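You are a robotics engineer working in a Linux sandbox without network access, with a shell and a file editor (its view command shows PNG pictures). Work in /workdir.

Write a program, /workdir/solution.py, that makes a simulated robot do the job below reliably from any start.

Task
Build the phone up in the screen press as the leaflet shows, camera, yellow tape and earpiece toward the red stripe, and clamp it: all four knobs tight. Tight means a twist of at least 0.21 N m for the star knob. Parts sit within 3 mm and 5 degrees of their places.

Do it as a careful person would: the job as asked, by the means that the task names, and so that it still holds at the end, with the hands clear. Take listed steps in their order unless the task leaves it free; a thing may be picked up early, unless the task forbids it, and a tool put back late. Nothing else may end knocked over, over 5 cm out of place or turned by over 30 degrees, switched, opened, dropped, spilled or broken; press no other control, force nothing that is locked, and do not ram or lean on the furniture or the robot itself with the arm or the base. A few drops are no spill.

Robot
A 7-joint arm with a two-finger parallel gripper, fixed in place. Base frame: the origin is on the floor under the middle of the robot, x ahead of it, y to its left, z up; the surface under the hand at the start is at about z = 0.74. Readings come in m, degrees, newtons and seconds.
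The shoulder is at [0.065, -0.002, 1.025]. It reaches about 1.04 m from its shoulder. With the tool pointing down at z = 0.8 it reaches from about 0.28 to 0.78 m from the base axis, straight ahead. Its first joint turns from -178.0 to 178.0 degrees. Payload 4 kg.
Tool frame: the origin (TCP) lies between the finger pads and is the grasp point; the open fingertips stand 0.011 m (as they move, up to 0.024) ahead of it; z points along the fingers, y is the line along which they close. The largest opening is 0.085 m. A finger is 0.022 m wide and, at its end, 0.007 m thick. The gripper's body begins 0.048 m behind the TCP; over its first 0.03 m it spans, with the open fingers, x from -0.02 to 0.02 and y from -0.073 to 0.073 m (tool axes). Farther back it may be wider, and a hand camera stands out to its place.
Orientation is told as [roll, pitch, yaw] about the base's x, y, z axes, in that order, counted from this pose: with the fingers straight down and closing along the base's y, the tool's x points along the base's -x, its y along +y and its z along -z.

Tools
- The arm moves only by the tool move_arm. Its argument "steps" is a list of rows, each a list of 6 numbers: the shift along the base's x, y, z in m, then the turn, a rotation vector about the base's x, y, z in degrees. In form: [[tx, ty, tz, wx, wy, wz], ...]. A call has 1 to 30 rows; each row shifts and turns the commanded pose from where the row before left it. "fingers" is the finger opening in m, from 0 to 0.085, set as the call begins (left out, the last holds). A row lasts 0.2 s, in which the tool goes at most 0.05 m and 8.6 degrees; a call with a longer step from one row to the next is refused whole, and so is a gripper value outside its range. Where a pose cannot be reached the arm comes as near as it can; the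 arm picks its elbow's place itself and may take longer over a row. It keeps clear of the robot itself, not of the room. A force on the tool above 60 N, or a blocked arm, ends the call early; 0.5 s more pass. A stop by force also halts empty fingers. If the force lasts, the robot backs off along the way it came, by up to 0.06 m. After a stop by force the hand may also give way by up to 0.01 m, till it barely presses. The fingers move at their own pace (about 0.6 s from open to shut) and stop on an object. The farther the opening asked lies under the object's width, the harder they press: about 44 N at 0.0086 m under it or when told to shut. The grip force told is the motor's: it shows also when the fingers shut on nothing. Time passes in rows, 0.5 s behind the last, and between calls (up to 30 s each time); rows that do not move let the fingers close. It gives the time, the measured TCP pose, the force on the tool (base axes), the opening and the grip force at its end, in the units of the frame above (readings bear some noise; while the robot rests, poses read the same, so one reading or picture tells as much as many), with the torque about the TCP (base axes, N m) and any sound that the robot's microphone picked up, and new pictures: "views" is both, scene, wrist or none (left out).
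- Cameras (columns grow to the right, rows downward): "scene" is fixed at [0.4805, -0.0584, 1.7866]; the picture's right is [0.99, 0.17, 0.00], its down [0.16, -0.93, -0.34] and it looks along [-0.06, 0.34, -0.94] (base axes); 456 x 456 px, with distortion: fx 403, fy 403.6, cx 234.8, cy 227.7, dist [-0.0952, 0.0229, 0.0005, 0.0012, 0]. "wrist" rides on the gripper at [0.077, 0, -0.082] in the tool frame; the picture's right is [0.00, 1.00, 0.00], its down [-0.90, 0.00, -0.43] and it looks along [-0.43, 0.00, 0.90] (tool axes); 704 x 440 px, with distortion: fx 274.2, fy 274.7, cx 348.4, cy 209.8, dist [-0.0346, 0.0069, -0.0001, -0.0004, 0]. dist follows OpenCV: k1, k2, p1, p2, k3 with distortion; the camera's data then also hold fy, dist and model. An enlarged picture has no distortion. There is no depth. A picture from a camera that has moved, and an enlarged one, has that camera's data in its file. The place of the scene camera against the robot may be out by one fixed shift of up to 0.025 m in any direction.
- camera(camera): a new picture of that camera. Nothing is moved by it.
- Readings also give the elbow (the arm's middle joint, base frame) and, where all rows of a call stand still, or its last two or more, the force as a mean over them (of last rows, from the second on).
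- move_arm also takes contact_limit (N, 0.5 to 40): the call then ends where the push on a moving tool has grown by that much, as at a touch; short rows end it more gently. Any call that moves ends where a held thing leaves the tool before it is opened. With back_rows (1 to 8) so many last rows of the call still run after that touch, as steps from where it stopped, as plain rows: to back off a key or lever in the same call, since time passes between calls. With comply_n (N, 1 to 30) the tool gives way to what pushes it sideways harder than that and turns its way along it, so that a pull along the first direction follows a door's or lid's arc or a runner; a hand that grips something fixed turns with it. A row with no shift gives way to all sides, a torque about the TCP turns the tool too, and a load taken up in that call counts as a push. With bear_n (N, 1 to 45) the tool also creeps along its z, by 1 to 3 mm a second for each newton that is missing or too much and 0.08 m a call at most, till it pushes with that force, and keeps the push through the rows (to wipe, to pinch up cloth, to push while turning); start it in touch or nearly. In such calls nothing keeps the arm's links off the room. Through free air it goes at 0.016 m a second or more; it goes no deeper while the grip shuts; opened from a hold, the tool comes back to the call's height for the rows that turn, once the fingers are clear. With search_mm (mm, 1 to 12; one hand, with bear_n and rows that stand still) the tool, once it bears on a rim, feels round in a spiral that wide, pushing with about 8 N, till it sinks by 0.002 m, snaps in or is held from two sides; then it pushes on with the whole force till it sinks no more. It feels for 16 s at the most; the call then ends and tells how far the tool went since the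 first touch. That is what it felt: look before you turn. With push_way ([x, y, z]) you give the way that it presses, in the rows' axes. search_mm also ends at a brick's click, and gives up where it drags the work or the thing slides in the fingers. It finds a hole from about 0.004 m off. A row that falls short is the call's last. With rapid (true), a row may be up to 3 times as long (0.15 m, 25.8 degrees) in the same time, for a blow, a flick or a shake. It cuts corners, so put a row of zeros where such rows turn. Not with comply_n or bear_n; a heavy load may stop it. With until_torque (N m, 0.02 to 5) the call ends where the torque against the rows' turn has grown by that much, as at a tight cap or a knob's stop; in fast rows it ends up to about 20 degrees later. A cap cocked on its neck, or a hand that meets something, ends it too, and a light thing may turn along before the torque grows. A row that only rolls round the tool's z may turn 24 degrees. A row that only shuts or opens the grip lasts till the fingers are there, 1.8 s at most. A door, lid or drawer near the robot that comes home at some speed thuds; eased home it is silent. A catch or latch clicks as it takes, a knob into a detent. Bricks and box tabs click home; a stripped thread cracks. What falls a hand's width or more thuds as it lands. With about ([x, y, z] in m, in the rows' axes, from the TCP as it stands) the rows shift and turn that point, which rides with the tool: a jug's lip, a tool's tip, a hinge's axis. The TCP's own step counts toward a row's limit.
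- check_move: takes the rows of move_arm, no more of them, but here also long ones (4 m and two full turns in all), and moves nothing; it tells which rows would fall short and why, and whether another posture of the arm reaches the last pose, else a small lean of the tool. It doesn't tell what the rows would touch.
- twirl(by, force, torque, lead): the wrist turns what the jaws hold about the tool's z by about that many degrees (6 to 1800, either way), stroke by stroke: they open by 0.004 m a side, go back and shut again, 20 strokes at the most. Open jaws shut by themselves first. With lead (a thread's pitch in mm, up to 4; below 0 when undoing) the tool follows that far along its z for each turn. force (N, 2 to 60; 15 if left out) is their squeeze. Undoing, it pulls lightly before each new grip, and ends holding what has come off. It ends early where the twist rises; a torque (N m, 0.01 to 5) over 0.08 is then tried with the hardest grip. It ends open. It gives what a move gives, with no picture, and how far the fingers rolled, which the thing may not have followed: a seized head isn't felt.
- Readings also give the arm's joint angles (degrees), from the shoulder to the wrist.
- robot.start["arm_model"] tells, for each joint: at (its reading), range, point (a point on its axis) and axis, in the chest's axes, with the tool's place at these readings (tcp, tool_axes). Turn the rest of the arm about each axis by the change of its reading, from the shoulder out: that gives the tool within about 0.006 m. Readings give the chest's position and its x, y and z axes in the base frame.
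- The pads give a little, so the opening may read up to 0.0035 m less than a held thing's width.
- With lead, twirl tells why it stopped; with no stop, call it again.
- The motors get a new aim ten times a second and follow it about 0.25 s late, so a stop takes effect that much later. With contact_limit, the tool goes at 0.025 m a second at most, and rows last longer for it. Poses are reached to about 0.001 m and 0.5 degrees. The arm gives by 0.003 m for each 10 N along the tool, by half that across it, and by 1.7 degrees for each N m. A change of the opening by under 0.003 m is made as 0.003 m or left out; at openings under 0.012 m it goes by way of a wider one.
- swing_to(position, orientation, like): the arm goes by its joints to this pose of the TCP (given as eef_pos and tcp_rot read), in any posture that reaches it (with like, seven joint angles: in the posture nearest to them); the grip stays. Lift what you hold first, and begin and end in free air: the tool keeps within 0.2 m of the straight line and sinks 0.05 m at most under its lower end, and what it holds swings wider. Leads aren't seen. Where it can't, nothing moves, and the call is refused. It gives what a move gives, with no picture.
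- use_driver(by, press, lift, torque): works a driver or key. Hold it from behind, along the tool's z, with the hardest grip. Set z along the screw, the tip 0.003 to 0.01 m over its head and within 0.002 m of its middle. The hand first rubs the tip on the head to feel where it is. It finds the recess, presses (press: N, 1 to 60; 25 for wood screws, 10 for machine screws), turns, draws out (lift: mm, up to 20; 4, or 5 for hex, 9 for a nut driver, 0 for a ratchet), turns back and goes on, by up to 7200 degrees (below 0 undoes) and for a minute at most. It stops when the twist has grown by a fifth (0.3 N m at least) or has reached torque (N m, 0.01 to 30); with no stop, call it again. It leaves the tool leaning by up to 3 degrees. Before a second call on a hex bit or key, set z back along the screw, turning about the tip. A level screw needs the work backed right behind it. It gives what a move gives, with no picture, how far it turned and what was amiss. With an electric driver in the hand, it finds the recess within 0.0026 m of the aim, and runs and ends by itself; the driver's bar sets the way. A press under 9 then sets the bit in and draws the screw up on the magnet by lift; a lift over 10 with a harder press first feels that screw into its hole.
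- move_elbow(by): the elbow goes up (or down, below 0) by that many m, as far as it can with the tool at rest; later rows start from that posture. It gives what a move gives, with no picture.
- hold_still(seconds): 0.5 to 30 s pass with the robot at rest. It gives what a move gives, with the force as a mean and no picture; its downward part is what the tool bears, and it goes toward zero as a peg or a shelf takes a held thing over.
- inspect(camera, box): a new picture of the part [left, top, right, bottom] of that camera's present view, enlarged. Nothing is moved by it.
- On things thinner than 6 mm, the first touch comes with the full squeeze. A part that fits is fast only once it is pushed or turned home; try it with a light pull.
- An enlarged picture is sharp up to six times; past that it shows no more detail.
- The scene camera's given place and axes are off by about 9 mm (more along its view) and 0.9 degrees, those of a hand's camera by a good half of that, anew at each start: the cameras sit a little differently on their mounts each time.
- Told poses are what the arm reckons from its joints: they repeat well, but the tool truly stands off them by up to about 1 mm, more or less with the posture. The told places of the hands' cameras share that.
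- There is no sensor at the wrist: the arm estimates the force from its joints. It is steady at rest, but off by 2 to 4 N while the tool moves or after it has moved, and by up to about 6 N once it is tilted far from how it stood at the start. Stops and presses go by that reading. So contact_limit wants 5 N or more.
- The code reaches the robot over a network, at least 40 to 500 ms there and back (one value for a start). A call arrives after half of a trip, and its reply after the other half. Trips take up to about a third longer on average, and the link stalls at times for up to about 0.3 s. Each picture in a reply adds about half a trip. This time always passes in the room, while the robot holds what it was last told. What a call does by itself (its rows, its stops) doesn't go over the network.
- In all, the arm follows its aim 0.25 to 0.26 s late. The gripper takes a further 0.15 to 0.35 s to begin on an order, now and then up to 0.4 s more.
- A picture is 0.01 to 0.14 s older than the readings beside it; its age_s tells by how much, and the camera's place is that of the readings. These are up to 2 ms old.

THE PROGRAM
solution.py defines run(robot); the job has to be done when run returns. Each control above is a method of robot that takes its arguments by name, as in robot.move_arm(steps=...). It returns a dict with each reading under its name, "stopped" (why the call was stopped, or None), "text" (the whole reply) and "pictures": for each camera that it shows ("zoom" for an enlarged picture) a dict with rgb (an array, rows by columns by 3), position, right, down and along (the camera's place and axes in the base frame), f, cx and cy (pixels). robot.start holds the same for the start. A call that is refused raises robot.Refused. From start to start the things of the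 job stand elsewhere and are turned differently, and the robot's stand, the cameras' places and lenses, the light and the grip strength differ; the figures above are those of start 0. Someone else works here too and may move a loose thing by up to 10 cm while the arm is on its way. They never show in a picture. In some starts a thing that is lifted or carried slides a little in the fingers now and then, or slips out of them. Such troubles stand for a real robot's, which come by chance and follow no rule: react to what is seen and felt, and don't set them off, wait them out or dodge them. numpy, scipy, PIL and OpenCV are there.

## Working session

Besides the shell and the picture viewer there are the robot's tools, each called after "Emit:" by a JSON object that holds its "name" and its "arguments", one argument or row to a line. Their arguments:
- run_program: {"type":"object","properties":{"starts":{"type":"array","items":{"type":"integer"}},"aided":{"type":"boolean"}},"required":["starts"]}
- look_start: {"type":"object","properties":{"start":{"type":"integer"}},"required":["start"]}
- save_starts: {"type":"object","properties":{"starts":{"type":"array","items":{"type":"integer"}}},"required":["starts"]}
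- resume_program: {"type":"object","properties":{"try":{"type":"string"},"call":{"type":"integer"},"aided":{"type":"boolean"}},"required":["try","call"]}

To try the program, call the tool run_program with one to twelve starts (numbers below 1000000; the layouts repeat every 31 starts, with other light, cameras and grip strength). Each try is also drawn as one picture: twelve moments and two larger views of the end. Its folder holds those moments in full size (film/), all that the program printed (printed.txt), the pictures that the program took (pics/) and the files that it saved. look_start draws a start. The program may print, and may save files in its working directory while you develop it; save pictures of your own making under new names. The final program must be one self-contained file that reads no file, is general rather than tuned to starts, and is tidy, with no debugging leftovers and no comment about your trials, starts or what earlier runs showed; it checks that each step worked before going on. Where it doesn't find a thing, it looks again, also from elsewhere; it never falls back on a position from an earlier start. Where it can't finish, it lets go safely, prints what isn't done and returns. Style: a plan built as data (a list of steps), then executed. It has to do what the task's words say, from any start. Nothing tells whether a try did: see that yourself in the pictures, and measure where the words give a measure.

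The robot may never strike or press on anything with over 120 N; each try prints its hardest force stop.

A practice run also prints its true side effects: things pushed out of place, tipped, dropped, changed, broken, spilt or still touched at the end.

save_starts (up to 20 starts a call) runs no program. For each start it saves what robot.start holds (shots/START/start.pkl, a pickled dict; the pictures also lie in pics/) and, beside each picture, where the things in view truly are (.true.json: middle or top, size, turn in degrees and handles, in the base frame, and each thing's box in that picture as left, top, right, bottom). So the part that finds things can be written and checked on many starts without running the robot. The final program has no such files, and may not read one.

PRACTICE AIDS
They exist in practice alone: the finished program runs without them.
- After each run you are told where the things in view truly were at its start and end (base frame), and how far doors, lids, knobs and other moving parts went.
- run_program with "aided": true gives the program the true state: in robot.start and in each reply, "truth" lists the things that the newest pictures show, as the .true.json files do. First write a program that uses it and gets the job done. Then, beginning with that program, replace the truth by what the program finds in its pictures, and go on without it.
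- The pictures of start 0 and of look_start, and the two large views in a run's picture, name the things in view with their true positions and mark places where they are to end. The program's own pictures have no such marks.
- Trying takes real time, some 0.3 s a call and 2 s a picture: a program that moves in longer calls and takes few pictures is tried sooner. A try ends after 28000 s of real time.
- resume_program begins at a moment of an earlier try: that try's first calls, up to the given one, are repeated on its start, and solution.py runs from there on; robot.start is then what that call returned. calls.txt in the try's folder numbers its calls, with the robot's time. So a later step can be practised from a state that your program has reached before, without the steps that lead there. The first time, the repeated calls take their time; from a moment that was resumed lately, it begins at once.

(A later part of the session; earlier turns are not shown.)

```bash
cd /workdir; cat src/60_bench.py src/65_move.py
```

```text
# ---------------------------------------------------------------- what is known of the bench

FLAT_PARTS = {HOUSING: 1, BOARD: 1, BATTERY: 1, SCREEN: 1, PAD: 1, BAR: 2}
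PHONE_PARTS, SMALL_PARTS = (HOUSING, BOARD, BATTERY, SCREEN, PAD), (STOP, KNOB, SPACER)
BLOBS = {STOP: (6, 110, 1400), KNOB: (10, 190, 1900), SPACER: (3, 130, 1100)}
ROUGH = {STOP: cylinder(0, 0, 15, -12, 12), KNOB: cylinder(0, 0, 17, -12, 14), SPACER: cylinder(0, 0, 12, -12, 6)}


@dataclass(eq=False)
class Thing:
    """A part. Until it is `measured`, a small part's pose tells no more than its place.

    The part with the least `doubt` is taken first. `tried` lists the ways in which it was set down.
    """
    shape: Shape
    T: np.ndarray
    measured: bool = False
    doubt: float = 0.0
    fallen: bool = False
    tried: list = field(default_factory=list)

    @property
    def rough(self):
        return self.shape in ROUGH and not self.measured

    @property
    def middle(self):
        return self.T[:3, 3] if self.rough else apply(self.T, self.shape.middle)

    @property
    def solids(self):
        return [ROUGH[self.shape]] if self.rough else self.shape.solids


class Bench:
    """The table, the fixtures on it, the loose parts and those that are built in."""

    def __init__(self, shoulder):
        self.shoulder, self.level, self.outline = shoulder, TABLE_LEVEL, None
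        self.fixtures, self.loose, self.built = {}, [], []
        self.duds, self.spots, self.failed_grips = [], [], []

    @property
    def press(self):
        return self.fixtures[PRESS]

    def vacant(self, step):
        """The seats of a step that have no part yet."""
        return [T for T in (self.press @ place for place in step.seats)
                if not any(thing.shape is step.shape and gap(thing.T[:3, 3], T[:3, 3]) < 0.02 for thing in self.built)]

    def inland(self, points):
        """How far points lie inside the table's edge."""
        return -(points[..., :2] @ self.outline[:, :2].T + self.outline[:, 2]).max(-1)

    def bodies(self, but=None):
        fixed = [(solid, T) for shape, T in self.fixtures.items() for solid in shape.solids]
        return fixed + [(solid, thing.T) for thing in self.built + self.loose
                        if thing is not but and not thing.rough for solid in thing.solids]

    def firm(self, but=None):
        """The obstacles that must not be touched."""
        result = [Box(pose(p=(0, 0, self.level - 1)), np.array([3, 3, 1.0]))]
        for shape, T in self.fixtures.items():
            if shape is LEAFLET:
                result += boxes([block(-216, 216, 0, 345, -40, 3)], T @ LEAFLET_LEAN)
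                result += boxes([block(-216, 216, 160, 260, 0, 150), block(-216, 216, 10, 260, 0, 6)], T)
            else:
                result += boxes(shape.solids, T)
        for thing in self.built + [thing for thing in self.loose if thing.shape in FLAT_PARTS]:
            if thing is not but:
                result += boxes(thing.solids, thing.T)
        return result

    def movable(self, but=None):
        return [box for thing in self.loose if thing is not but and thing.shape in SMALL_PARTS
                for box in boxes(thing.solids, thing.T)]

    def ground(self, point):
        """The height of what a thing at this place lies on."""
        heights = [self.level]
        supports = [(shape, T) for shape, T in self.fixtures.items() if shape is not LEAFLET]
        supports += [(thing.shape, thing.T) for thing in self.built if thing.shape in FLAT_PARTS]
        for shape, T in supports:
            for box in boxes(shape.solids, T) if gap(T[:3, 3], point) < shape.radius else ():
                if box.half[:2].min() > 8 * MM and (np.abs(apply(inv(box.T), point))[:2] < box.half[:2]).all():
                    heights.append(box.T[2, 3] + box.half[2])
        return max(heights)

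    def chart(self, views, middle, half, cell=2 * MM, height=14 * MM, screens=()):
        """A chart of a place, and which of its cells are free table top."""
        leaflet = placed(LEAFLET, self.fixtures[LEAFLET]) if LEAFLET in self.fixtures else []
        chart = Chart(views, np.r_[middle[:2], self.level + height], half, cell, leaflet + list(screens))
        near = np.linalg.norm((chart.points - self.shoulder)[..., :2], axis=-1) < REACH
        if self.outline is None:
            _, labels, stats, _ = cv2.connectedComponentsWithStats(np.uint8(chart.shares['table'] > 0.6))
            if len(stats) < 2 or stats[1:, 4].max() * cell ** 2 < 0.05:
                raise Trouble('the table is not in sight')
            table = labels == 1 + stats[1:, 4].argmax()
            edge = table & (cv2.erode(np.uint8(table), None, borderValue=0) == 0)
            self.outline = ConvexHull(chart.points[edge][:, :2]).equations
        return chart, near & chart.seen & (self.inland(chart.points) > -12 * MM)

    def find_fixtures(self, views):
        chart, free = self.chart(views, self.shoulder, REACH + 0.1, 2.5 * MM)
        for shape in (LEAFLET, PRESS, TRAY, RACK):
            T, score = chart.find(shape.pattern, free)
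            if score > 0.6 and not (shape is PRESS and PRESS in self.fixtures):
                T[2, 3] = self.level + (PRESS_HEIGHT * MM if shape is PRESS else 0)
                if shape is not PRESS:
                    T = fit(shape, T, views, (10, 5, 2), belief(T, (8, 8, 0.1), (0.01, 0.01, 3)), self.bodies()).T
                self.fixtures[shape] = T
                taken = (T @ flat(0, 0.5), 215, 500) if shape is LEAFLET else (T, 95, 66)
                free &= ~chart.inside(*taken)

    def find_flat(self, shape, chart, free):
        """The likeliest place of a flat part in a chart, or None."""
        for thing in self.built + self.loose:
            if thing.shape in FLAT_PARTS:
                free = free & ~chart.inside(thing.T, *(thing.shape.points.max(0)[:2] / MM))
        T, score = chart.find(shape.pattern, free & (self.inland(chart.points) > 0.02))
        T[2, 3] = self.level + REST_HEIGHT * MM
        return Thing(shape, T) if score > 0.6 else None

    def missing(self, shape):
        """How many parts of a shape are not accounted for."""
        return FLAT_PARTS.get(shape, 4) - sum(thing.shape is shape for thing in self.built + self.loose)

    def add_blobs(self, shape, chart, paint, ground, bare):
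        """List the blobs of paint with the size of a small part and ground around them, as far as parts are missing."""
        core, least, most = BLOBS[shape]
        mask = cv2.morphologyEx(np.uint8(paint > 0.5), cv2.MORPH_OPEN, disc(core * MM / chart.cell))
        count, labels = cv2.connectedComponents(mask)
        found = []
        for blob in (labels == k for k in range(1, count)):
            middle, area = chart.points[blob].mean(0), blob.sum() * (chart.cell / MM) ** 2
            away = np.linalg.norm(chart.points - middle, axis=-1) / MM
            ring = (away > 21) & (away < 27) & bare
            quality = (paint[blob].mean() * ground[ring].sum() / max(ring.sum(), 1)
                       * min(self.inland(middle) / 0.03 + 0.7, 1)
                       * 0.75 ** sum(kind is shape and gap(place, middle) < 0.02 for kind, place in self.duds))
            listed = any(gap(thing.middle, middle) < 17 * MM for thing in self.loose
                         if thing.shape is shape or (thing.shape, shape) == (KNOB, SPACER))
            if least < area < most and away[blob].max() < 35 and quality > 0.35 and not listed:
                found.append(Thing(shape, flat(*middle[:2], self.ground(middle) + 12 * MM), doubt=1 - quality))
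        self.loose += sorted(found, key=lambda thing: thing.doubt)[:max(self.missing(shape), 0)]

    def find_small(self, chart, free):
        """Add the small parts that lie on the table, the tray or the rack."""
        bare = ~chart.inside(self.press, 99, 70) & ~chart.inside(self.press, 118, 15)
        for thing in self.built + self.loose:
            if thing.shape in FLAT_PARTS:
                bare &= ~chart.inside(thing.T, *(thing.shape.points.max(0)[:2] / MM + 4))
        for shape in SMALL_PARTS:
            paint = chart.shares[SMALL_PAINTS[shape][0]] * (free & bare)
            self.add_blobs(shape, chart, paint, chart.shares['ground'] + chart.shares['blue'], bare)

    def find_strays(self, shape, views):
        """Add the small parts of a shape that have fallen on the press or on the parts that wait on the tray."""
        alike = [thing for thing in self.built + self.loose
                 if thing.shape is shape or (thing in self.loose and thing.shape in (HOUSING, BOARD, BATTERY, KNOB))]
        screens = [(solid, thing.T) for thing in alike for solid in thing.solids]
        for place in (self.fixtures[fixture] for fixture in (PRESS, TRAY) if fixture in self.fixtures):
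            if self.missing(shape) > 0:
                chart, free = self.chart(views, place[:3, 3], 0.17, height=0.032, screens=screens)
                paint = chart.shares['dim' if shape is KNOB else SMALL_PAINTS[shape][0]] * free
                self.add_blobs(shape, chart, paint, 0.6 * (1 - paint), free)

    def refresh(self, views, middle, half=0.14):
        """Bring the list of the small parts about a place up to date."""
        for thing in [thing for thing in self.loose if thing.shape in SMALL_PARTS and gap(thing.middle, middle) < half]:
            spot, _ = self.chart(views, thing.middle, 9 * MM, height=thing.middle[2] - self.level)
            if spot.seen.all() and sum(spot.shares[paint] for paint in SMALL_PAINTS[thing.shape]).mean() < 0.25:
                self.loose.remove(thing)
        self.find_small(*self.chart(views, middle, half))

    def find_parts(self, views):
        """List anew all parts that are not built in, and the bare spots to set one down on."""
        chart, free = self.chart(views, self.shoulder, REACH)
        self.loose = []
        for shape in FLAT_PARTS:
            home = self.fixtures.get(RACK if shape is BAR else TRAY)
            areas = [free] if home is None else [free & chart.inside(home, 150, 150), free]
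            for _ in range(self.missing(shape)):
                thing = next(filter(None, (self.find_flat(shape, chart, area) for area in areas)), None)
                self.loose += [thing] if thing else []
        self.find_small(chart, free)
        for shape in {TRAY, RACK} & set(self.fixtures):
            for ledge in boxes(shape.solids[1:], self.fixtures[shape]):
                free &= ~chart.inside(ledge.T, *ledge.half[:2] / MM + 5)
        room = np.maximum(*(cv2.distanceTransform(cv2.medianBlur(np.uint8(free & (chart.shares[paint] > 0.5)), 5),
                                                  cv2.DIST_L2, 5) for paint in ('table', 'wood')))
        self.spots = [(point, space) for point, space in zip(chart.points[::10, ::10].reshape(-1, 3),
                                                             room[::10, ::10].ravel() * chart.cell) if space > 0.03]

    def awkwardness(self, point, space):
        """How bad a place is for a part to lie on, given the free space around it."""
        leaflet = apply(inv(self.fixtures[LEAFLET]), point)[:2] if LEAFLET in self.fixtures else np.ones(2)
        beside = np.linalg.norm(np.maximum(np.abs(leaflet - [0, 0.13]) - [0.21, 0.13], 0))
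        return (abs(gap(point, self.shoulder) - 0.53) * 2 + max(0.08 - space, 0) * 10 + max(0.2 - beside, 0) * 2
                + max(0.12 - self.inland(point), 0) * 3)

    def way_out(self, thing):
        """The short shift that takes a part to a better place, with nothing in its way."""
        body = apply(thing.T, part_skin(thing.shape))
        body = body[body[:, 2] > body[:, 2].min() + 2 * MM]
        tall = [box for box in self.firm(thing) + self.movable(thing) if box.T[2, 3] + box.half[2] > body[:, 2].min()]
        now = clearance(body, tall)

        def cost(way):
            jammed = now - min(clearance(body + share * way, tall) for share in (0.15, 0.4, 0.7))
            return self.awkwardness(thing.middle + way, clearance(body + way, tall, 0.08)) + 200 * max(jammed, 0)

        return min(circle(0, 0, 28, 0, 24), key=cost)

    def bare_spots(self, thing):
        """A few places to set a part down on, with room for the hand on all sides, the best first."""
        def cost(spot):
            point, space = spot
            space = min([space] + [gap(point, other.middle) - other.shape.radius
                                   for other in self.loose if other is not thing])
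            return self.awkwardness(point, space) + 0.3 * gap(point, self.press[:3, 3]) + 0.2 * gap(point, thing.middle)

        chosen = []
        for point, _ in sorted(self.spots, key=cost):
            if len(chosen) < 4 and all(gap(point, other) > 0.05 for other in chosen):
                chosen.append(np.r_[point[:2], self.ground(point)])
        return chosen


# ---------------------------------------------------------------- getting about and looking

OPEN = 0.085


class Scout:
    """Takes the hand about the bench without touching anything, and measures with its camera."""

    def __init__(self, robot):
        self.arm = Arm(robot)
        self.bench = Bench(self.arm.chain.shoulder)
        self.held = None

    def outward(self, point):
        return unit((point - self.bench.shoulder) * [1, 1, 0])

    def hull(self):
        """Points on the hand and on what it holds, in the tool's frame."""
        points = [hand_skin(self.arm.opening)]
        if self.held:
            points.append(apply(self.held.T, part_skin(self.held.shape)))
        return np.vstack(points)

    def aloft(self, azimuth, out=0.52):
        """A pose high over the bench, with the wrist in the middle of its range."""
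        return pose(turn(Z, azimuth - 90) @ DOWN,
                    self.bench.shoulder * [1, 1, 0] + turn(Z, azimuth) @ [out, 0, self.bench.level + 0.3])

    def travel(self, goal):
        """Swing to a pose, by the lowest route that is clear and passes over any part that is not listed."""
        arm, chain = self.arm, self.arm.chain
        points, obstacles = self.hull(), self.bench.firm() + self.bench.movable()

        def room(T):
            at = apply(T, points)
            return np.array([clearance(at, obstacles), at[:, 2].min() - self.bench.level])

        ends = [(T, room(T) - 3 * MM) for T in (arm.T, goal)]

        def clear(a, b, widening):
            for T in map(chain.forward, chain.way(a, b, 2.5)):
                needs = [near + widening * apart(T, end)[0] for end, near in ends]
                if (room(T) < np.min(needs + [[14 * MM, 45 * MM]], 0)).any():
                    return False
            return True

        def raised(T, by):
            options = (shifted(T, by * (Z - back * self.outward(T[:3, 3]))) for back in (0, 0.5, 1, 2))
            return next((T for T in options if chain.posture(T) is not None), T)

        routes = [[]]
        for by in (0.03, 0.06, 0.1, 0.15):
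            routes += [[raised(goal, by)], [raised(arm.T, by)], [raised(arm.T, by), raised(goal, by)]]
        hubs = [self.aloft(heading(self.outward(T[:3, 3])), 0.45) for T in (arm.T, goal)]
        routes += [hubs, [raised(arm.T, 0.08)] + hubs + [raised(goal, 0.08)]]
        for widening, route in product((np.array([0.3, 0.5]), np.array([0.03, 0.2])), routes):
            postures = [chain.posture(T) for T in route + [goal]]
            if all(q is not None for q in postures) and all(
                    clear(a, b, widening) for a, b in zip([arm.joints] + postures, postures)):
                for T, joints in zip(route + [goal], postures):
                    if not arm.swing(T, joints):
                        raise Trouble('the arm was stopped on its way')
                return
        raise Trouble('no clear way for the arm')

    def spread(self):
        """Open the hand wide, so that the fingers hide little."""
        if self.arm.opening < OPEN - 5 * MM:
            self.arm.fingers(OPEN)

    def look_at(self, target, distances, earlier=(), leans=(0, 20, 35)):
        """Go where the empty hand sees the target, from another side than the earlier views did."""
        arm, out = self.arm, self.outward(target)
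        options = []
        for distance, lean, yaw in product(distances, leans, range(-180, 180, 20)):
            T = arm.looking(target, distance, turn(np.cross(out, Z), lean) @ turn(Z, heading(out) + yaw) @ DOWN)
            joints = arm.chain.posture(T, 2)
            if joints is not None:
                eye = (T @ arm.camera)[:3, 3]
                spread = min([angle(eye - target, view.eye - target) for view in earlier] + [48])
                cost = (np.abs(joints - arm.joints).max() / 25 + abs(lean) / 4 + (distance - distances[0]) * 100
                        + max(angle(eye - target, Z) - 35, 0) / 2 - spread / 2)
                options.append((cost, len(options), T, eye))
        points, obstacles = np.vstack([hand_skin(0.02), hand_skin(OPEN)]), self.bench.firm() + self.bench.movable()
        tall = placed(LEAFLET, self.bench.fixtures[LEAFLET]) if LEAFLET in self.bench.fixtures else []
        for _, _, T, eye in sorted(options):
            hidden = any(solid.hides(apply(inv(at), eye), apply(inv(at), [target])).any() for solid, at in tall)
            if not hidden and clearance(apply(T, points), obstacles) > 15 * MM:
                self.travel(T)
                return self.spread()
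        raise Trouble('no place to look from')

    def sweep(self, out=0.52):
        """Pictures from above, to both sides for as far as the table goes."""
        first, views = 18 * round(heading(self.outward(self.arm.T[:3, 3])) / 18), []
        for step in (18, -18):
            for azimuth in np.arange(first + min(step, 0), np.sign(step) * 91, step):
                self.travel(self.aloft(azimuth, out))
                self.spread()
                views.append(self.arm.picture())
                ahead = apply(flat(*self.bench.shoulder[:2], self.bench.level, azimuth - 8 + step / 2),
                              [(r, y, 0) for r in np.arange(0.4, 0.8, 0.02) for y in (-0.02, 0, 0.02)])
                seen = views[-1].sample(paints(views[-1])[..., 0], views[-1].project(ahead)[None])
                if seen.mean() < 0.03 and abs(azimuth - first) > 20:
                    break
        return views

    def calibrate(self):
        """Find the camera's true place on the hand, and the press's, from pictures of the press."""
        arm, bench = self.arm, self.bench
        views, found = [], []
        for leans in ((0, 10, 20),) * 4 + ((25, 30, 15),) * 2 + ((-20, -10, 15),):
            self.look_at(bench.press[:3, 3], (0.26, 0.3), views, leans)
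            views.append(arm.zoom(apply(bench.press, PRESS.points), 0.02))
            starts = (shifted(bench.press, depth * MM * views[-1].T[:3, 2]) for depth in (-14, -7, 0, 7, 14))
            result = best_of(locate(PRESS, T, views[-1:], 24, belief(T, (15, 15, 8), (1, 1, 3))) for T in starts)
            if result.score > 0.75:
                found.append(match(PRESS, result.T, views[-1], 0.6 * MM))
        if len(found) < 4:
            raise Trouble('the press is not seen well enough')

        def errors(d):
            for view in views:
                view.T = view.told @ nudged(arm.mount, d[:6])
            press = nudged(bench.press, d[6:])
            level = press[2, :2] / np.radians(0.01)
            return np.r_[np.concatenate([m.errors(press) * m.weights for m in found]) / (0.3 * MM), level,
                         d[:3] / (5 * MM), d[3:6] / np.radians(0.6)]

        d = least_squares(errors, np.zeros(12), loss='soft_l1', x_scale=MM).x
        arm.mount, bench.fixtures[PRESS] = nudged(arm.mount, d[:6]), levelled(nudged(bench.press, d[6:]))
        bench.level = bench.press[2, 3] - PRESS_HEIGHT * MM

    def survey(self):
        """Find the fixtures and the parts."""
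        arm, bench, views = self.arm, self.bench, []
        for out in (0.52, 0.62, 0.42):
            views += self.sweep(out)
            bench.outline, bench.fixtures = None, {}
            bench.find_fixtures(views)
            if PRESS in bench.fixtures:
                break
        else:
            raise Trouble('the press is not in sight')
        self.calibrate()
        arm.reconcile()
        for view in views:
            view.T = view.told @ arm.mount
        bench.fixtures = {PRESS: bench.press}
        bench.find_fixtures(views)
        bench.find_parts(views)
```

```bash
cd /workdir; cat src/70_find.py src/75_choose.py
```

```text
class Finder(Scout):
    """Finds a part and measures how it lies."""

    def close_up(self, thing, border=0.006):
        if thing.shape in SMALL_PARTS:
            return self.arm.zoom(thing.middle + rect(-22, 22, -22, 22, 0), 0)
        return self.arm.zoom(apply(thing.T, thing.shape.points), border)

    def find(self, shape):
        """A loose part of this shape, measured."""
        bench, sweeps = self.bench, [0.52, 0.64, 0.42]
        while True:
            things = [thing for thing in bench.loose if thing.shape is shape]
            if things:
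                thing = min(things, key=lambda thing: thing.doubt + gap(thing.middle, self.arm.T[:3, 3]) / 4)
                if self.examine_small(thing) if shape in SMALL_PARTS else self.examine_flat(thing):
                    return thing
            elif sweeps:
                views = self.sweep(sweeps.pop(0))
                bench.find_parts(views)
                if shape in SMALL_PARTS:
                    bench.find_strays(shape, views)
            else:
                raise Lost('the part is nowhere in sight')

    def examine_small(self, thing):
        """Measure a small part and its close neighbours; tells whether it is there."""
        bench, views = self.bench, {thing: []}
        for count in range(1, 5):
            self.look_at(thing.middle, (0.17, 0.21), views[thing])
            if count == 1:
                bench.refresh([self.arm.picture()], thing.middle)
                if thing not in bench.loose:
                    return False
                views.update({other: [] for other in bench.loose if other.rough and gap(other.middle, thing.middle) < 0.05})
            for each in views:
                views[each].append(self.close_up(each))
            if count > 1 and self.identify(thing, views[thing], 0.06 if count < 4 else 0):
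                for other in list(views)[1:]:
                    self.identify(other, views[other], 0.03)
                return True
        bench.loose.remove(thing)
        bench.duds.append((thing.shape, thing.middle))
        return False

    def identify(self, thing, views, lead):
        """Set a small part's pose from its pictures, if they leave no doubt of it."""
        bench, shape = self.bench, thing.shape
        result, ahead = recognise(shape, views, thing.middle, bench.ground, bench.bodies(thing))
        if result.score < 0.6 or ahead < lead:
            return False
        T, rest = result.T, rest_of(shape, result.T)[0]
        if apart(T, rest)[1] < 5:
            foot = lowest(shape, rest)
            rest = shifted(rest, Z * np.clip(bench.ground(foot) - foot[2], -1.5 * MM, 1.5 * MM))
            T = fit(shape, rest, views, (1, 0.5), belief(rest, (2, 2, 0.03), (0.05, 0.05, 5)), bench.bodies(thing), 0.5).T
        thing.T, thing.measured = canonical(shape, T), True
        return True

    def examine_flat(self, thing):
        """Measure a flat part; tells whether it is there."""
        bench, shape, views = self.bench, thing.shape, []
        self.look_at(thing.middle, (0.22, 0.26))
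        bench.loose.remove(thing)
        found = bench.find_flat(shape, *bench.chart([self.arm.picture()], thing.middle, 0.19))
        if found and not (thing.fallen and gap(found.middle, thing.middle) > 0.06):
            thing.T = found.T
        elif found:
            bench.loose.append(found)
        if not (found or thing.fallen):
            return False
        bench.loose.append(thing)
        for count in range(1, 5):
            if count > 1:
                self.look_at(thing.middle, (0.19, 0.23), views)
            views.append(self.close_up(thing, 0.04 if thing.fallen else 0.02))
            T = self.place_flat(thing, views, 0.7 if count < 3 else 0.55) if count > 1 else None
            if T is not None:
                thing.T, thing.measured, thing.fallen = self.laid(shape, T, views, bench.bodies(thing)), True, False
                return True
        bench.loose.remove(thing)
        return False

    def place_flat(self, thing, views, needed):
        """A flat part's pose in its pictures, or None. It lies level as a rule, but may have fallen askew."""
        bench, shape, others = self.bench, thing.shape, self.bench.bodies(thing)
        twins = [other.middle for other in bench.built + bench.loose if other.shape is shape and other is not thing]

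        def guess(height, yaw):
            return flat(*thing.T[:2, 3], bench.level + height * MM, heading(thing.T[:3, 0]) + yaw)

        def worth(result):
            alone = all(np.linalg.norm(apply(result.T, shape.middle) - twin) > 8 * MM for twin in twins)
            return min(result.score, 1.6 * result.worst) * alone

        fits = [locate(shape, T, views, 8, belief(T, (6, 6, 3), (3, 3, 6)), others, (-3, 0, 3))
                for T in (guess(height, yaw) for height in (REST_HEIGHT, WOOD_HEIGHT, 0) for yaw in (0, 180))]
        if max(map(worth, fits)) < 0.72:
            levels = [bench.ground(thing.middle + way) - bench.level for way in circle(0, 0, 40, 0, 8)]
            heights = np.arange(min(levels) / MM, max(levels) / MM + 25, 8)
            fits += hunt(shape, [guess(height, yaw) for height in heights for yaw in range(-24, 25, 3)], views, 30, others)
        best = max(fits, key=worth)
        return best.T if worth(best) > needed else None

    def laid(self, shape, T, views, others):
        """A flat part's pose, made level and set on its support where it is close to that."""
        level = min((self.bench.level + height * MM for height in (REST_HEIGHT, WOOD_HEIGHT, 0)),
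                    key=lambda z: abs(z - T[2, 3]))
        if angle(T[:3, 2], Z) > 2 or abs(level - T[2, 3]) > 1.5 * MM:
            return T
        T = flat(*T[:2, 3], level, heading(T[:3, 0]))
        return fit(shape, T, views, (1, 0.5), belief(T, (2, 2, 0.03), (0.02, 0.02, 3)), others, 0.5).T


# ---------------------------------------------------------------- choosing a grip

APPROACH, STEEPEST = 0.035, 53
WIDE_PLAY, NARROW_PLAY = 12 * MM, 6 * MM


@dataclass
class Move:
    """How a part is picked up, and where it goes: by way of a `gate` to its seat, or down again to be gripped anew."""
    grip: np.ndarray
    width: float
    play: float
    goal: np.ndarray
    gate: np.ndarray = None

    @property
    def final(self):
        return self.gate is not None


def headroom(T, openings, obstacles):
    """How far a tool pose must be raised for the hand to be clear of the obstacles."""
    points = apply(T, np.vstack([hand_skin(opening) for opening in openings]))
    return next((by for by in np.arange(0, 20, 0.5) * MM if clearance(points + by * Z, obstacles, MM) > 0.7 * MM), np.inf)


class Chooser:
    """Chooses the move that takes a measured part nearest to its seat."""

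    def __init__(self, chain, bench, thing, step):
        self.chain, self.bench, self.thing, self.step = chain, bench, thing, step
        self.firm, self.movable = bench.firm(thing), bench.movable(thing)
        self.spots = bench.bare_spots(thing)

    def reached(self, T, way):
        return all(self.chain.posture(shifted(T, share * way), 1) is not None for share in (0, 1))

    @staticmethod
    def swept(T, width, play, way):
        opened = apply(T, hand_skin(width + play))
        return np.vstack([apply(T, hand_skin(width))] + [opened + share * way for share in (0, 0.25, 0.5, 1)])

    def picking(self, grip, width):
        """What it costs to pick the part up by a grip, and how far to open; None if it cannot be done."""
        T = self.thing.T @ grip
        way, options = -APPROACH * T[:3, 2], []
        failed = sum(4 for other in self.bench.failed_grips if np.less(apart(T, other), (0.012, 20)).all())
        if self.reached(T, way):
            for cost, play in ((0, WIDE_PLAY), (0.5, NARROW_PLAY)):
                points = self.swept(T, width, play, way)
                if clearance(points, self.firm, 2 * MM) > 0.9 * MM:
                    crowded = 2 - clearance(points, self.movable, 2 * MM) / MM
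                    options.append((cost + failed + crowded, play))
                    if crowded < 0.01:
                        break
        return min(options, default=None)

    def gate(self, goal, grip):
        """Where the part waits on its way to a seat, or None. The phone's parts stay low and pass between the studs."""
        shape, press = self.thing.shape, self.bench.press
        if shape not in PHONE_PARTS:
            return shifted(goal, (self.step.entry + 18) * MM * Z)
        near = np.sign(apply(inv(press), self.thing.middle)[0]) * (0.05 + shape.points[:, 0].max())
        for gate in (pose(goal[:3, :3], apply(press, [x, 0, 0.033])) for x in (near, -near)):
            joints = self.chain.posture(gate @ grip, 1)
            if joints is not None and np.abs(joints - self.chain.posture(goal @ grip)).max() < 60:
                return gate

    def seating(self, grip, width):
        """A seat for the part, turned so that the hand can set it in by this grip, and its gate; or None."""
        goals = [place @ flat(0, 0, 0, yaw) for place in self.bench.vacant(self.step) for yaw in self.step.yaws]
        goals = [goal for goal in goals if self.reached(goal @ grip, 0.05 * Z)]
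        for goal in sorted(goals, key=lambda goal: np.abs(self.chain.posture(goal @ grip)[4:7:2]).sum()):
            T, gate = goal @ grip, self.gate(goal, grip)
            if self.thing.shape in FLAT_PARTS:
                free = headroom(T, (width, width + NARROW_PLAY), self.firm) < min(self.step.entry + 9, 15) * MM
            else:
                free = clearance(self.swept(T, width, NARROW_PLAY, 0.03 * Z), self.firm + self.movable, 2 * MM) > 1.2 * MM
            if free and gate is not None:
                return goal, gate

    def resting(self, grip, width, up, height):
        """A pose over a bare spot, with this direction up, that the hand can let the part go in, or None.

        The part lies crosswise to the arm there, since the hand leans best to its sides.
        """
        shape, R = self.thing.shape, aligning(up, Z)
        across = heading(R @ (Z if abs(up[2]) < 0.93 else grip[:3, 2]))
        for spot, side in product(self.spots, (90, -90, 65, -65)):
            turned = turn(Z, heading(spot - self.bench.shoulder) + side - across) @ R
            goal = pose(turned, np.r_[(spot - turned @ shape.middle)[:2], spot[2] + height])
            way = -APPROACH * (goal @ grip)[:3, 2]
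            if self.reached(goal @ grip, way) and clearance(
                    self.swept(goal @ grip, width, NARROW_PLAY, way), self.firm + self.movable, 2 * MM) > 0.9 * MM:
                return goal, None

    def candidates(self, grips):
        """Rows of a cost, a grip's index, the part's direction that is to be up and its height when let go."""
        shape, T = self.thing.shape, self.thing.T
        floor = min(self.bench.ground(self.thing.middle + 0.015 * way) for way in (X, -X, Y, -Y))
        usable = np.flatnonzero((grips.leans(T[2, :3]) < STEEPEST)
                                & (grips.lowest(T[2, :3], NARROW_PLAY) > floor - T[2, 3] + 0.9 * MM))
        grips = grips[usable]
        base = grips.weakness + (grips.leans(T[2, :3]) / 30) ** 2
        final = grips.leans(Z) < self.step.lean
        if shape is KNOB:
            final &= np.linalg.norm(grips.poses[:, :2, 3], axis=1) < 0.5 * MM
        rows = [np.c_[base + (grips.leans(Z) / 15) ** 2, usable, np.zeros((len(usable), 4))][final]]
        now = rest_of(shape, T)[1] if shape in RESTS else 0
        for up, count, tumble in set_downs(shape) if shape in RESTS else ():
            touching = -(shape.points @ up).min()
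            height = np.maximum(touching, 1.5 * MM - grips.lowest(up, NARROW_PLAY))
            cost = (base + (grips.leans(up) / 30) ** 2 + (height - touching) / (3 * MM) + (tumble / 25) ** 2
                    + 8 + 8 * count + 8 * (count >= now > 0))
            for axis, before in self.thing.tried:
                cost = cost + 6 * (np.abs(grips.poses[:, :3, 1] @ axis) > 0.9) * (angle(up, before) < 25)
            good = (grips.leans(up) < STEEPEST) & (height < touching + 6 * MM)
            rows.append(np.c_[cost, usable, np.tile(up, (len(usable), 1)), height][good])
        rows = np.vstack(rows)
        return rows[rows[:, 0].argsort()]

    def choose(self):
        """The best move, or None if the part cannot be gripped where it lies."""
        grips, picks, misses = grips_of(self.thing.shape), {}, Counter()
        least, best = np.inf, None
        for cost, k, *up, height in self.candidates(grips):
            k, final = int(k), not any(up)
            if cost >= least or (best and len(picks) > 2500):
                break
            if k not in picks:
                picks[k] = self.picking(grips.poses[k], grips.widths[k])
            if picks[k] and cost + picks[k][0] < least and misses[k] < 6:
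                grip, width = grips.poses[k], grips.widths[k]
                end = self.seating(grip, width) if final else self.resting(grip, width, np.array(up), height)
                misses[k] += not end
                if end:
                    least, best = cost + picks[k][0], Move(grip, width, picks[k][1], *end)
        return best
```

```bash
cd /workdir; cat src/80_work.py src/90_run.py
```

```text
# ---------------------------------------------------------------- picking up and setting in

SQUEEZE, YIELD, FREE_TWIST = 9 * MM, 0.3 * MM, 0.08


@dataclass
class Held:
    """A part in the fingers: its pose in the tool's frame, and the tool's pose where it was picked up."""
    thing: Thing
    T: np.ndarray
    width: float
    source: np.ndarray

    @property
    def shape(self):
        return self.thing.shape


class Handler(Finder):
    """Picks parts up and puts them down."""

    def pick(self, thing, move):
        """Grip a measured part and lift it."""
        arm, bench, shape = self.arm, self.bench, thing.shape
        arm.fingers(move.width + move.play)
        self.travel(thing.T @ move.grip @ pose(p=-APPROACH * Z))
        prior = belief(thing.T, (2, 2, 0.03), (0.03, 0.03, 0.03 if shape is SPACER else 2))
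        result = locate(shape, thing.T, [self.close_up(thing)], 4, prior, bench.bodies(thing))
        if result.score < 0.4 or apart(result.T, thing.T)[0] > 3 * MM:
            raise Trouble('the part is not where it was')
        thing.T = result.T
        T = thing.T @ move.grip
        arm.line(T @ pose(p=-10 * MM * Z), 0.01, contact_limit=10)
        arm.line(T, 2 * MM, contact_limit=8)
        if apart(arm.T, T)[0] > 2 * MM:
            arm.line(T @ pose(p=-APPROACH * Z))
            raise Trouble('the fingers met something on their way to the part')
        arm.fingers(move.width - SQUEEZE)
        off = difference(inv(arm.T) @ thing.T, inv(move.grip)) * [1, 0, 1, 0, 1, 0]
        self.held = Held(thing, nudged(inv(move.grip), off), move.width, arm.T)
        bench.loose.remove(thing)
        self.regard(True)
        if not arm.shift(0.012 * Z, 0.004, contact_limit=20):
            raise Trouble('the part is stuck')
        arm.shift(0.018 * Z, 0.01)

    def regard(self, fresh=False):
        """Measure how the part sits in the fingers.

        One picture shows well where a part is across the line of sight, but poorly how far off
        it is. So its height is taken as it was, unless it has slid, and then it has slid downward.
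        """
        arm, held = self.arm, self.held
        if abs(arm.opening - held.width + 1.5 * MM) > 3.5 * MM:
            raise Slip('the part is not in the fingers')
        arm.rest()
        shape, large = SQUASHED_PAD if held.shape is PAD else held.shape, held.shape in FLAT_PARTS
        views, others = [arm.zoom(apply(arm.T @ held.T, shape.points), 0.012)], self.bench.bodies()
        T, across = arm.T @ held.T, arm.T[:3, 1]
        ahead = unit(np.cross(across, Z))
        axes = np.column_stack([ahead, across, np.cross(ahead, across)])

        def near(start, spread, prior):
            prior, yaws = (spinning(prior), SPINS[KNOB] - 30) if shape is KNOB else (prior, (0,))
            return locate(shape, start, views, spread, prior, others, yaws, axes.T[:2])

        result = near(T, 4, belief(T, (3, 1, 0.03), (0.15, 0.1, 1) if large else (0.3, 0.7, 0.7), axes))
        moved = not fresh and abs((result.T - T)[:3, 3] @ ahead) > 1 * MM
        if moved or result.score < 0.6:
            prior = belief(T, (2 if large else 0.3, 1, 5), (1, 15, 2), axes)
            starts = [nudged(T, np.r_[axes[:, 2] * sunk * MM, across * np.radians(tip)])
                      for sunk in (0, -4, -8, 4) for tip in (0, -7, 7)]
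            slid = best_of(near(start, 6, prior) for start in starts)
            if slid.score > result.score + (-0.1 if moved else 0.15):
                result = slid
        if result.score < 0.3:
            raise Trouble('the part does not sit in the fingers as it should')
        held.T = inv(arm.T) @ result.T
        return result

    def let_go(self, way=None):
        arm, held = self.arm, self.held
        held.thing.T, self.held = arm.T @ held.T, None
        arm.fingers(max(held.width + NARROW_PLAY, arm.opening))
        arm.shift(-APPROACH * arm.T[:3, 2] if way is None else way, 0.008)

    def lay_down(self, T):
        """Lower the hand to a pose, or till the part touches, and leave the part there to be measured anew."""
        arm, thing = self.arm, self.held.thing
        arm.line(shifted(T, 9 * MM * Z), 0.005, contact_limit=10)
        arm.line(T, 1 * MM, contact_limit=5)
        self.let_go()
        if thing.shape in SMALL_PARTS:
            thing.T, thing.measured, thing.doubt = pose(p=thing.middle), False, -1.0
        self.bench.loose.append(thing)

    def set_down(self, goal):
        """Put the held part on a bare spot."""
        self.travel(shifted(goal @ inv(self.held.T), 0.02 * Z))
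        self.regard()
        self.lay_down(goal @ inv(self.held.T))

    def put_back(self):
        """Return the held part to where it was picked up."""
        arm, source = self.arm, self.held.source
        arm.shift(Z * max(self.bench.level + 0.115 - arm.T[2, 3], 0), 0.01)
        self.travel(shifted(source, 0.03 * Z))
        self.lay_down(source)

    def drag(self, thing, way, spin=0.0):
        """Press on a part with the shut fingers and draw it along."""
        arm, obstacles = self.arm, self.bench.firm(thing)
        top = np.r_[thing.middle[:2], apply(thing.T, thing.shape.points)[:, 2].max()]
        if thing.shape in FLAT_PARTS:
            top = apply(thing.T, thing.shape.middle * [1, 1, 2])
        out, options = self.outward(top), []
        for lean, yaw, ahead in product((0, 15, -15, 30), range(0, 360, 30), (0, 6 * MM)):
            R = turn(np.cross(out, Z), lean) @ turn(Z, yaw + heading(self.bench.press[:3, 0])) @ DOWN
            T = pose(R, top + ahead * unit(way) - R[:, 2] * fingertip(0) + Z * 8 * MM * abs(np.sin(np.radians(lean))))
            stops = [shifted(T, by) for by in (0.05 * Z, 0 * Z, way / 2, way)]
            postures = [arm.chain.posture(stop, 1) for stop in stops]
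            if all(joints is not None for joints in postures):
                room = clearance(np.vstack([apply(stop, hand_skin(0)) for stop in stops]), obstacles, 4 * MM)
                cost = (ahead / 6 - room) / MM + abs(lean) / 15 + np.abs(postures[0] - arm.joints).max() / 200
                options += [(cost, len(options), T)] * bool(room > 0)
        if not options:
            raise Trouble('the hand has no room at the part')
        T = min(options)[2]
        arm.fingers(0)
        self.travel(shifted(T, 0.05 * Z))
        arm.line(shifted(T, 4 * MM * Z), 0.01, contact_limit=8)
        arm.line(shifted(T, -6 * MM * Z), 1 * MM, contact_limit=5)
        end = nudged(arm.aim, np.r_[way, 0, 0, np.radians(spin)])
        arm.rows(rows_between(arm.aim, end, np.linalg.norm(way) / 14, 1) + [REST] * 2, bear_n=6)
        arm.shift(0.05 * Z, 0.008)

    def dislodge(self, thing):
        """Draw a part that cannot be gripped to a better place."""
        way = self.bench.way_out(thing)
        self.drag(thing, way)
        self.bench.loose.remove(thing)
        thing.T = shifted(thing.T, way)
        self.look_after(thing)

    def look_after(self, thing):
        """Look where a part has got to that has left the fingers."""
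        bench, place = self.bench, apply(thing.T, thing.shape.middle)
        if thing.shape in FLAT_PARTS:
            thing.T, thing.doubt, thing.fallen = flat(*place[:2], bench.ground(place), heading(thing.T[:3, 0])), -1.0, True
            bench.loose.append(thing)
        else:
            self.look_at(np.r_[place[:2], bench.level], (0.28, 0.24))
            views = [self.arm.picture()]
            bench.refresh(views, place, 0.22)
            bench.find_strays(thing.shape, views)


# ---------------------------------------------------------------- setting parts in

class Worker(Handler):
    """Does the steps of the plan."""

    def sight(self, guide):
        """The pose of the press or of a part built in, as the camera sees it from here."""
        view = self.arm.zoom(apply(guide.T, guide.shape.points))
        others = [(solid, thing.T) for thing in self.bench.built if thing is not guide for solid in thing.solids]
        others += placed(self.held.shape, self.arm.T @ self.held.T) if self.held else []
        result = fit(guide.shape, guide.T, [view], (2.5, 1.5, 0.8, 0.5),
                     belief(guide.T, (1, 1, 0.2), (0.05, 0.05, 0.3)), others)
        return result.T if result.score > 0.5 else guide.T

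    def bring(self, move):
        """Carry the held part over its seat."""
        self.travel(move.gate @ inv(self.held.T))
        if self.held.shape in PHONE_PARTS:
            self.regard()
            self.arm.line(shifted(move.goal, Z * (move.gate - move.goal)[2, 3]) @ inv(self.held.T), 0.015)

    def line_up(self, step, goal):
        """Hold the part right over its seat; tells the tool's pose at the seat and how high it must stay over that."""
        arm, bench, held = self.arm, self.bench, self.held
        guide = next((thing for thing in bench.built if thing.shape is step.guide), Thing(PRESS, bench.press))
        for count in range(6):
            self.regard()
            goal = step.nearest(goal, arm.T @ held.T)
            T = self.sight(guide) @ inv(guide.T) @ goal @ inv(held.T)
            drop = step.thread * MM
            if held.shape in FLAT_PARTS:
                drop = headroom(T, (arm.opening, held.width + NARROW_PLAY), bench.firm())
            if drop == np.inf:
                raise Trouble('the hand has no room at the seat')
            over = shifted(T, max((step.entry + 3.5) * MM, drop) * Z)
            if count and arm.misses(over) < (0.4 + 0.1 * count) * step.margin * MM and abs((over - arm.T)[2, 3]) < 1.5 * MM:
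                break
            arm.settle(over, 0.35 * step.margin * MM)
        return T, drop

    def lower(self, level, push):
        """Sink to a level in short steps, giving way to a sloping rim; tells how far over it the hand was held up."""
        arm, give = self.arm, push * YIELD
        while True:
            lag = arm.T[:3, 3] - arm.aim[:3, 3]
            left = arm.aim[2, 3] - level + give
            if lag[2] > max(give, 2 * MM):
                arm.rest()
                lag = arm.T[:3, 3] - arm.aim[:3, 3]
            if lag[2] > max(give, 2 * MM) or left < 1 * MM:
                return arm.T[2, 3] - level
            aside = lag * [1, 1, 0] * (lag[2] > 1.2 * MM)
            if not arm.shift(aside - min(left, 2.5 * MM) * Z, 1.3 * MM):
                return arm.T[2, 3] - level

    def set_in(self, step, goal):
        """Lower the held part into its seat and let it go."""
        arm, held = self.arm, self.held
        for _ in range(4):
            T, drop = self.line_up(step, goal)
            level, allowed = T[2, 3] + drop, max(0.4 * (step.entry * MM - drop), 2.5 * MM)
            push = step.push if drop <= step.thread * MM else 0
            if self.lower(level, push) > allowed and held.shape not in PHONE_PARTS:
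                arm.rows([REST] * 3, bear_n=10, search_mm=3)
                self.lower(level, push)
            self.regard()
            if (arm.T @ held.T - goal)[2, 3] - drop < allowed:
                break
            arm.shift(Z * (T[2, 3] + (step.entry + 8) * MM - arm.aim[2, 3]), 0.004)
        else:
            raise Trouble('the part does not go into its seat')
        if step.thread:
            self.twirl(step.thread / 2 / LEAD * 360, FREE_TWIST)
        self.let_go(0.04 * Z)

    def twirl(self, degrees, torque):
        """Screw a knob down; tells whether the twist rose to the torque, and how far the fingers rolled."""
        arm, rolled = self.arm, 0.0
        for _ in range(4):
            reading = arm.note(arm.robot.twirl(by=float(min(degrees - rolled, 1800)), force=15, torque=torque, lead=LEAD))
            arm.aim = arm.T
            rolled += abs(reading.get('fingers rolled', degrees))
            if reading['stopped'] or rolled > degrees - 100:
                break
        return 'twist' in str(reading['stopped']), rolled

    def measure(self, thing, step, goal, views):
        """The fit of a part that was let go over its seat. A flat part may ride on a rim."""
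        shape = thing.shape
        starts = [goal] if shape is not KNOB else [shifted(goal, lift * MM * Z) for lift in (1, 4, 7)]
        for way in np.r_[goal[:3, :2].T, -goal[:3, :2].T] if shape in PHONE_PARTS else ():
            slope = step.entry * MM / np.ptp(apply(goal, shape.points) @ way)
            starts.append(nudged(goal, np.r_[way * 2 * MM + Z * step.entry * MM / 2, np.cross(way, Z) * slope]))
        prior = belief(goal, (3, 3, 3), (5, 5, 60 if shape is KNOB else 3))
        return best_of(locate(shape, T, views, 2.5, prior, self.bench.bodies(thing), SPINS[KNOB] if shape is KNOB else (0,))
                       for T in starts)

    def inspect(self, thing, step, goal):
        """Look at a part from a few sides; tells whether it sits in its seat, or None if it is not seen there."""
        bench, shape, views = self.bench, thing.shape, []
        for count in range(1, 5):
            if count > 1:
                self.look_at(apply(goal, shape.middle), (0.19, 0.23), views)
            press = self.sight(Thing(PRESS, bench.press))
            views.append(self.arm.zoom(apply(goal, shape.points), 0.012))
            views[-1].T = bench.press @ inv(press) @ views[-1].T
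            if count > 1:
                result = self.measure(thing, step, goal, views)
                aimed = step.nearest(goal, result.T)
                off = (apply(result.T, shape.points) - apply(aimed, shape.points)) / MM
                if result.score > 0.5 and np.hypot(*off.T[:2]).max() < 3 and off[:, 2].max() < 2.2 + 0.6 * step.thread:
                    thing.T = shifted(aimed, (result.T - goal)[:3, 3] * [1, 1, shape is KNOB])
                    return True
                if result.score > 0.5 and count > 2:
                    thing.T = result.T
                    return False

    def coax(self, thing, goal):
        """Draw a flat part that rides on a rim into its seat."""
        d = difference(goal, thing.T)
        self.drag(thing, (d[:3] + unit(d[:3] * [1, 1, 0]) * 1.5 * MM) * [1, 1, 0], np.degrees(d[5]))

    def check(self, thing, step, goal):
        """See to it that a part sits in its seat, and list it as built in."""
        bench = self.bench
        guide = next((other for other in bench.built if other.shape is step.guide), None)
        if guide:
            goal = guide.T @ inv(bench.press) @ goal
        for tries in range(4, -1, -1):
            thing.T = goal
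            bench.built.append(thing)
            seated = self.inspect(thing, step, goal)
            if seated:
                return
            on_stud = thing.shape is KNOB and gap(thing.T[:3, 3], goal[:3, 3]) < 3 * MM
            if seated is None or not tries or not (on_stud or thing.shape in PHONE_PARTS):
                break
            if on_stud:
                self.turn_knob(thing, 720, FREE_TWIST)
            else:
                self.coax(thing, goal)
            bench.built.remove(thing)
        bench.built.remove(thing)
        if seated is None:
            self.look_after(thing)
        else:
            bench.loose.append(thing)
        raise Trouble('the part does not sit in its seat')

    def advance(self, step):
        """Take one part of a step to its seat, or to where it can be gripped better."""
        thing = self.find(step.shape)
        thing.doubt += 0.3
        move = Chooser(self.arm.chain, self.bench, thing, step).choose()
        if not move:
            return self.dislodge(thing)
        self.bench.failed_grips.append(thing.T @ move.grip)
        try:
            self.pick(thing, move)
            if move.final:
                self.bring(move)
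                self.set_in(step, move.goal)
            else:
                thing.tried.append((move.grip[:3, 1], move.goal[2, :3]))
                self.set_down(move.goal)
        except Slip:
            if self.held:
                self.let_go(0.05 * Z)
            if not move.final or gap(thing.T[:3, 3], move.goal[:3, 3]) > 0.015:
                self.look_after(thing)
                raise
        self.bench.failed_grips.pop()
        if move.final:
            self.check(thing, step, move.goal)

    def free_hand(self):
        if self.held:
            thing = self.held.thing
            try:
                self.put_back()
            except Slip:
                self.let_go(0.05 * Z)
                self.look_after(thing)

    def fit_parts(self, step):
        for _ in range(8 + 8 * len(step.seats)):
            try:
                self.free_hand()
                self.advance(step)
            except Lost:
                raise
            except Trouble as trouble:
                print(f'{step.name}: {trouble}; trying again')
            if not self.bench.vacant(step):
                return
        raise Trouble('too many tries')

    def turn_knob(self, knob, degrees, torque):
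        """Turn a knob that sits on its stud; tells whether it held against the torque."""
        arm = self.arm
        T = pose(turn(Z, heading(self.outward(knob.middle)) - 90) @ DOWN, apply(knob.T, [0, 0, 5 * MM + fingertip(0.0285)]))
        arm.fingers(0.042)
        self.travel(shifted(T, 0.03 * Z))
        arm.line(T, 0.005, contact_limit=10)
        if apart(arm.T, T)[0] > 3 * MM:
            arm.shift(0.03 * Z)
            raise Trouble('the fingers met something on their way to the knob')
        held, rolled = self.twirl(degrees, torque)
        left = knob.T[2, 3] - (self.bench.press @ KNOBS.seats[0])[2, 3]
        knob.T = shifted(knob.T, -Z * min(rolled / 360 * LEAD * MM, left))
        arm.shift(0.03 * Z, 0.01)
        return held and rolled < 35

    def clamp(self, step):
        bench = self.bench
        seats = [bench.press @ step.knobs.seats[k] for k in (0, 2, 1, 3)]
        knobs = [min(bench.built, key=lambda thing: (thing.shape is not KNOB, apart(thing.T, T)[0])) for T in seats]
        for torque in step.torques:
            turns = [step.turn + max((knob.T - T)[2, 3] / MM - 0.8, 0) / LEAD * 360 for knob, T in zip(knobs, seats)]
            try:
                if all([self.turn_knob(knob, degrees, torque) for knob, degrees in zip(knobs, turns)]):
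                    break
            except Trouble as trouble:
                print(f'{step.name}: {trouble}; trying again')
        else:
            raise Trouble('the knobs do not get tight')
        if not all(self.inspect(knob, replace(step.knobs, thread=0), T) for knob, T in zip(knobs, seats)):
            raise Trouble('a knob is tight, but not seen to bear on its spacer')

    def do(self, step):
        {Surveying: self.take_stock, Fitting: self.fit_parts, Clamping: self.clamp}[type(step)](step)

    def take_stock(self, step):
        for left in range(step.tries - 1, -1, -1):
            try:
                return self.survey()
            except Trouble as trouble:
                if not left:
                    raise
                print(f'{step.name}: {trouble}; trying again')

    def retire(self):
        """Put down what is held and take the hand clear."""
        try:
            self.free_hand()
            self.travel(self.aloft(heading(self.outward(self.arm.T[:3, 3])), 0.45))
        except Trouble as trouble:
            print(f'going clear: {trouble}')
            if self.held:
                self.lay_down(shifted(self.arm.T, Z * (self.bench.level + 0.03 - self.arm.T[2, 3])))
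            self.arm.shift(0.08 * Z, 0.01, contact_limit=10)


def run(robot):
    worker, steps = Worker(robot), list(PLAN)
    try:
        while steps:
            worker.do(steps[0])
            print('done:', steps.pop(0).name)
    except (Trouble, robot.Refused) as trouble:
        print(f'stopped: {trouble}')
        print('not done:', ', '.join(step.name for step in steps))
    worker.retire()
```

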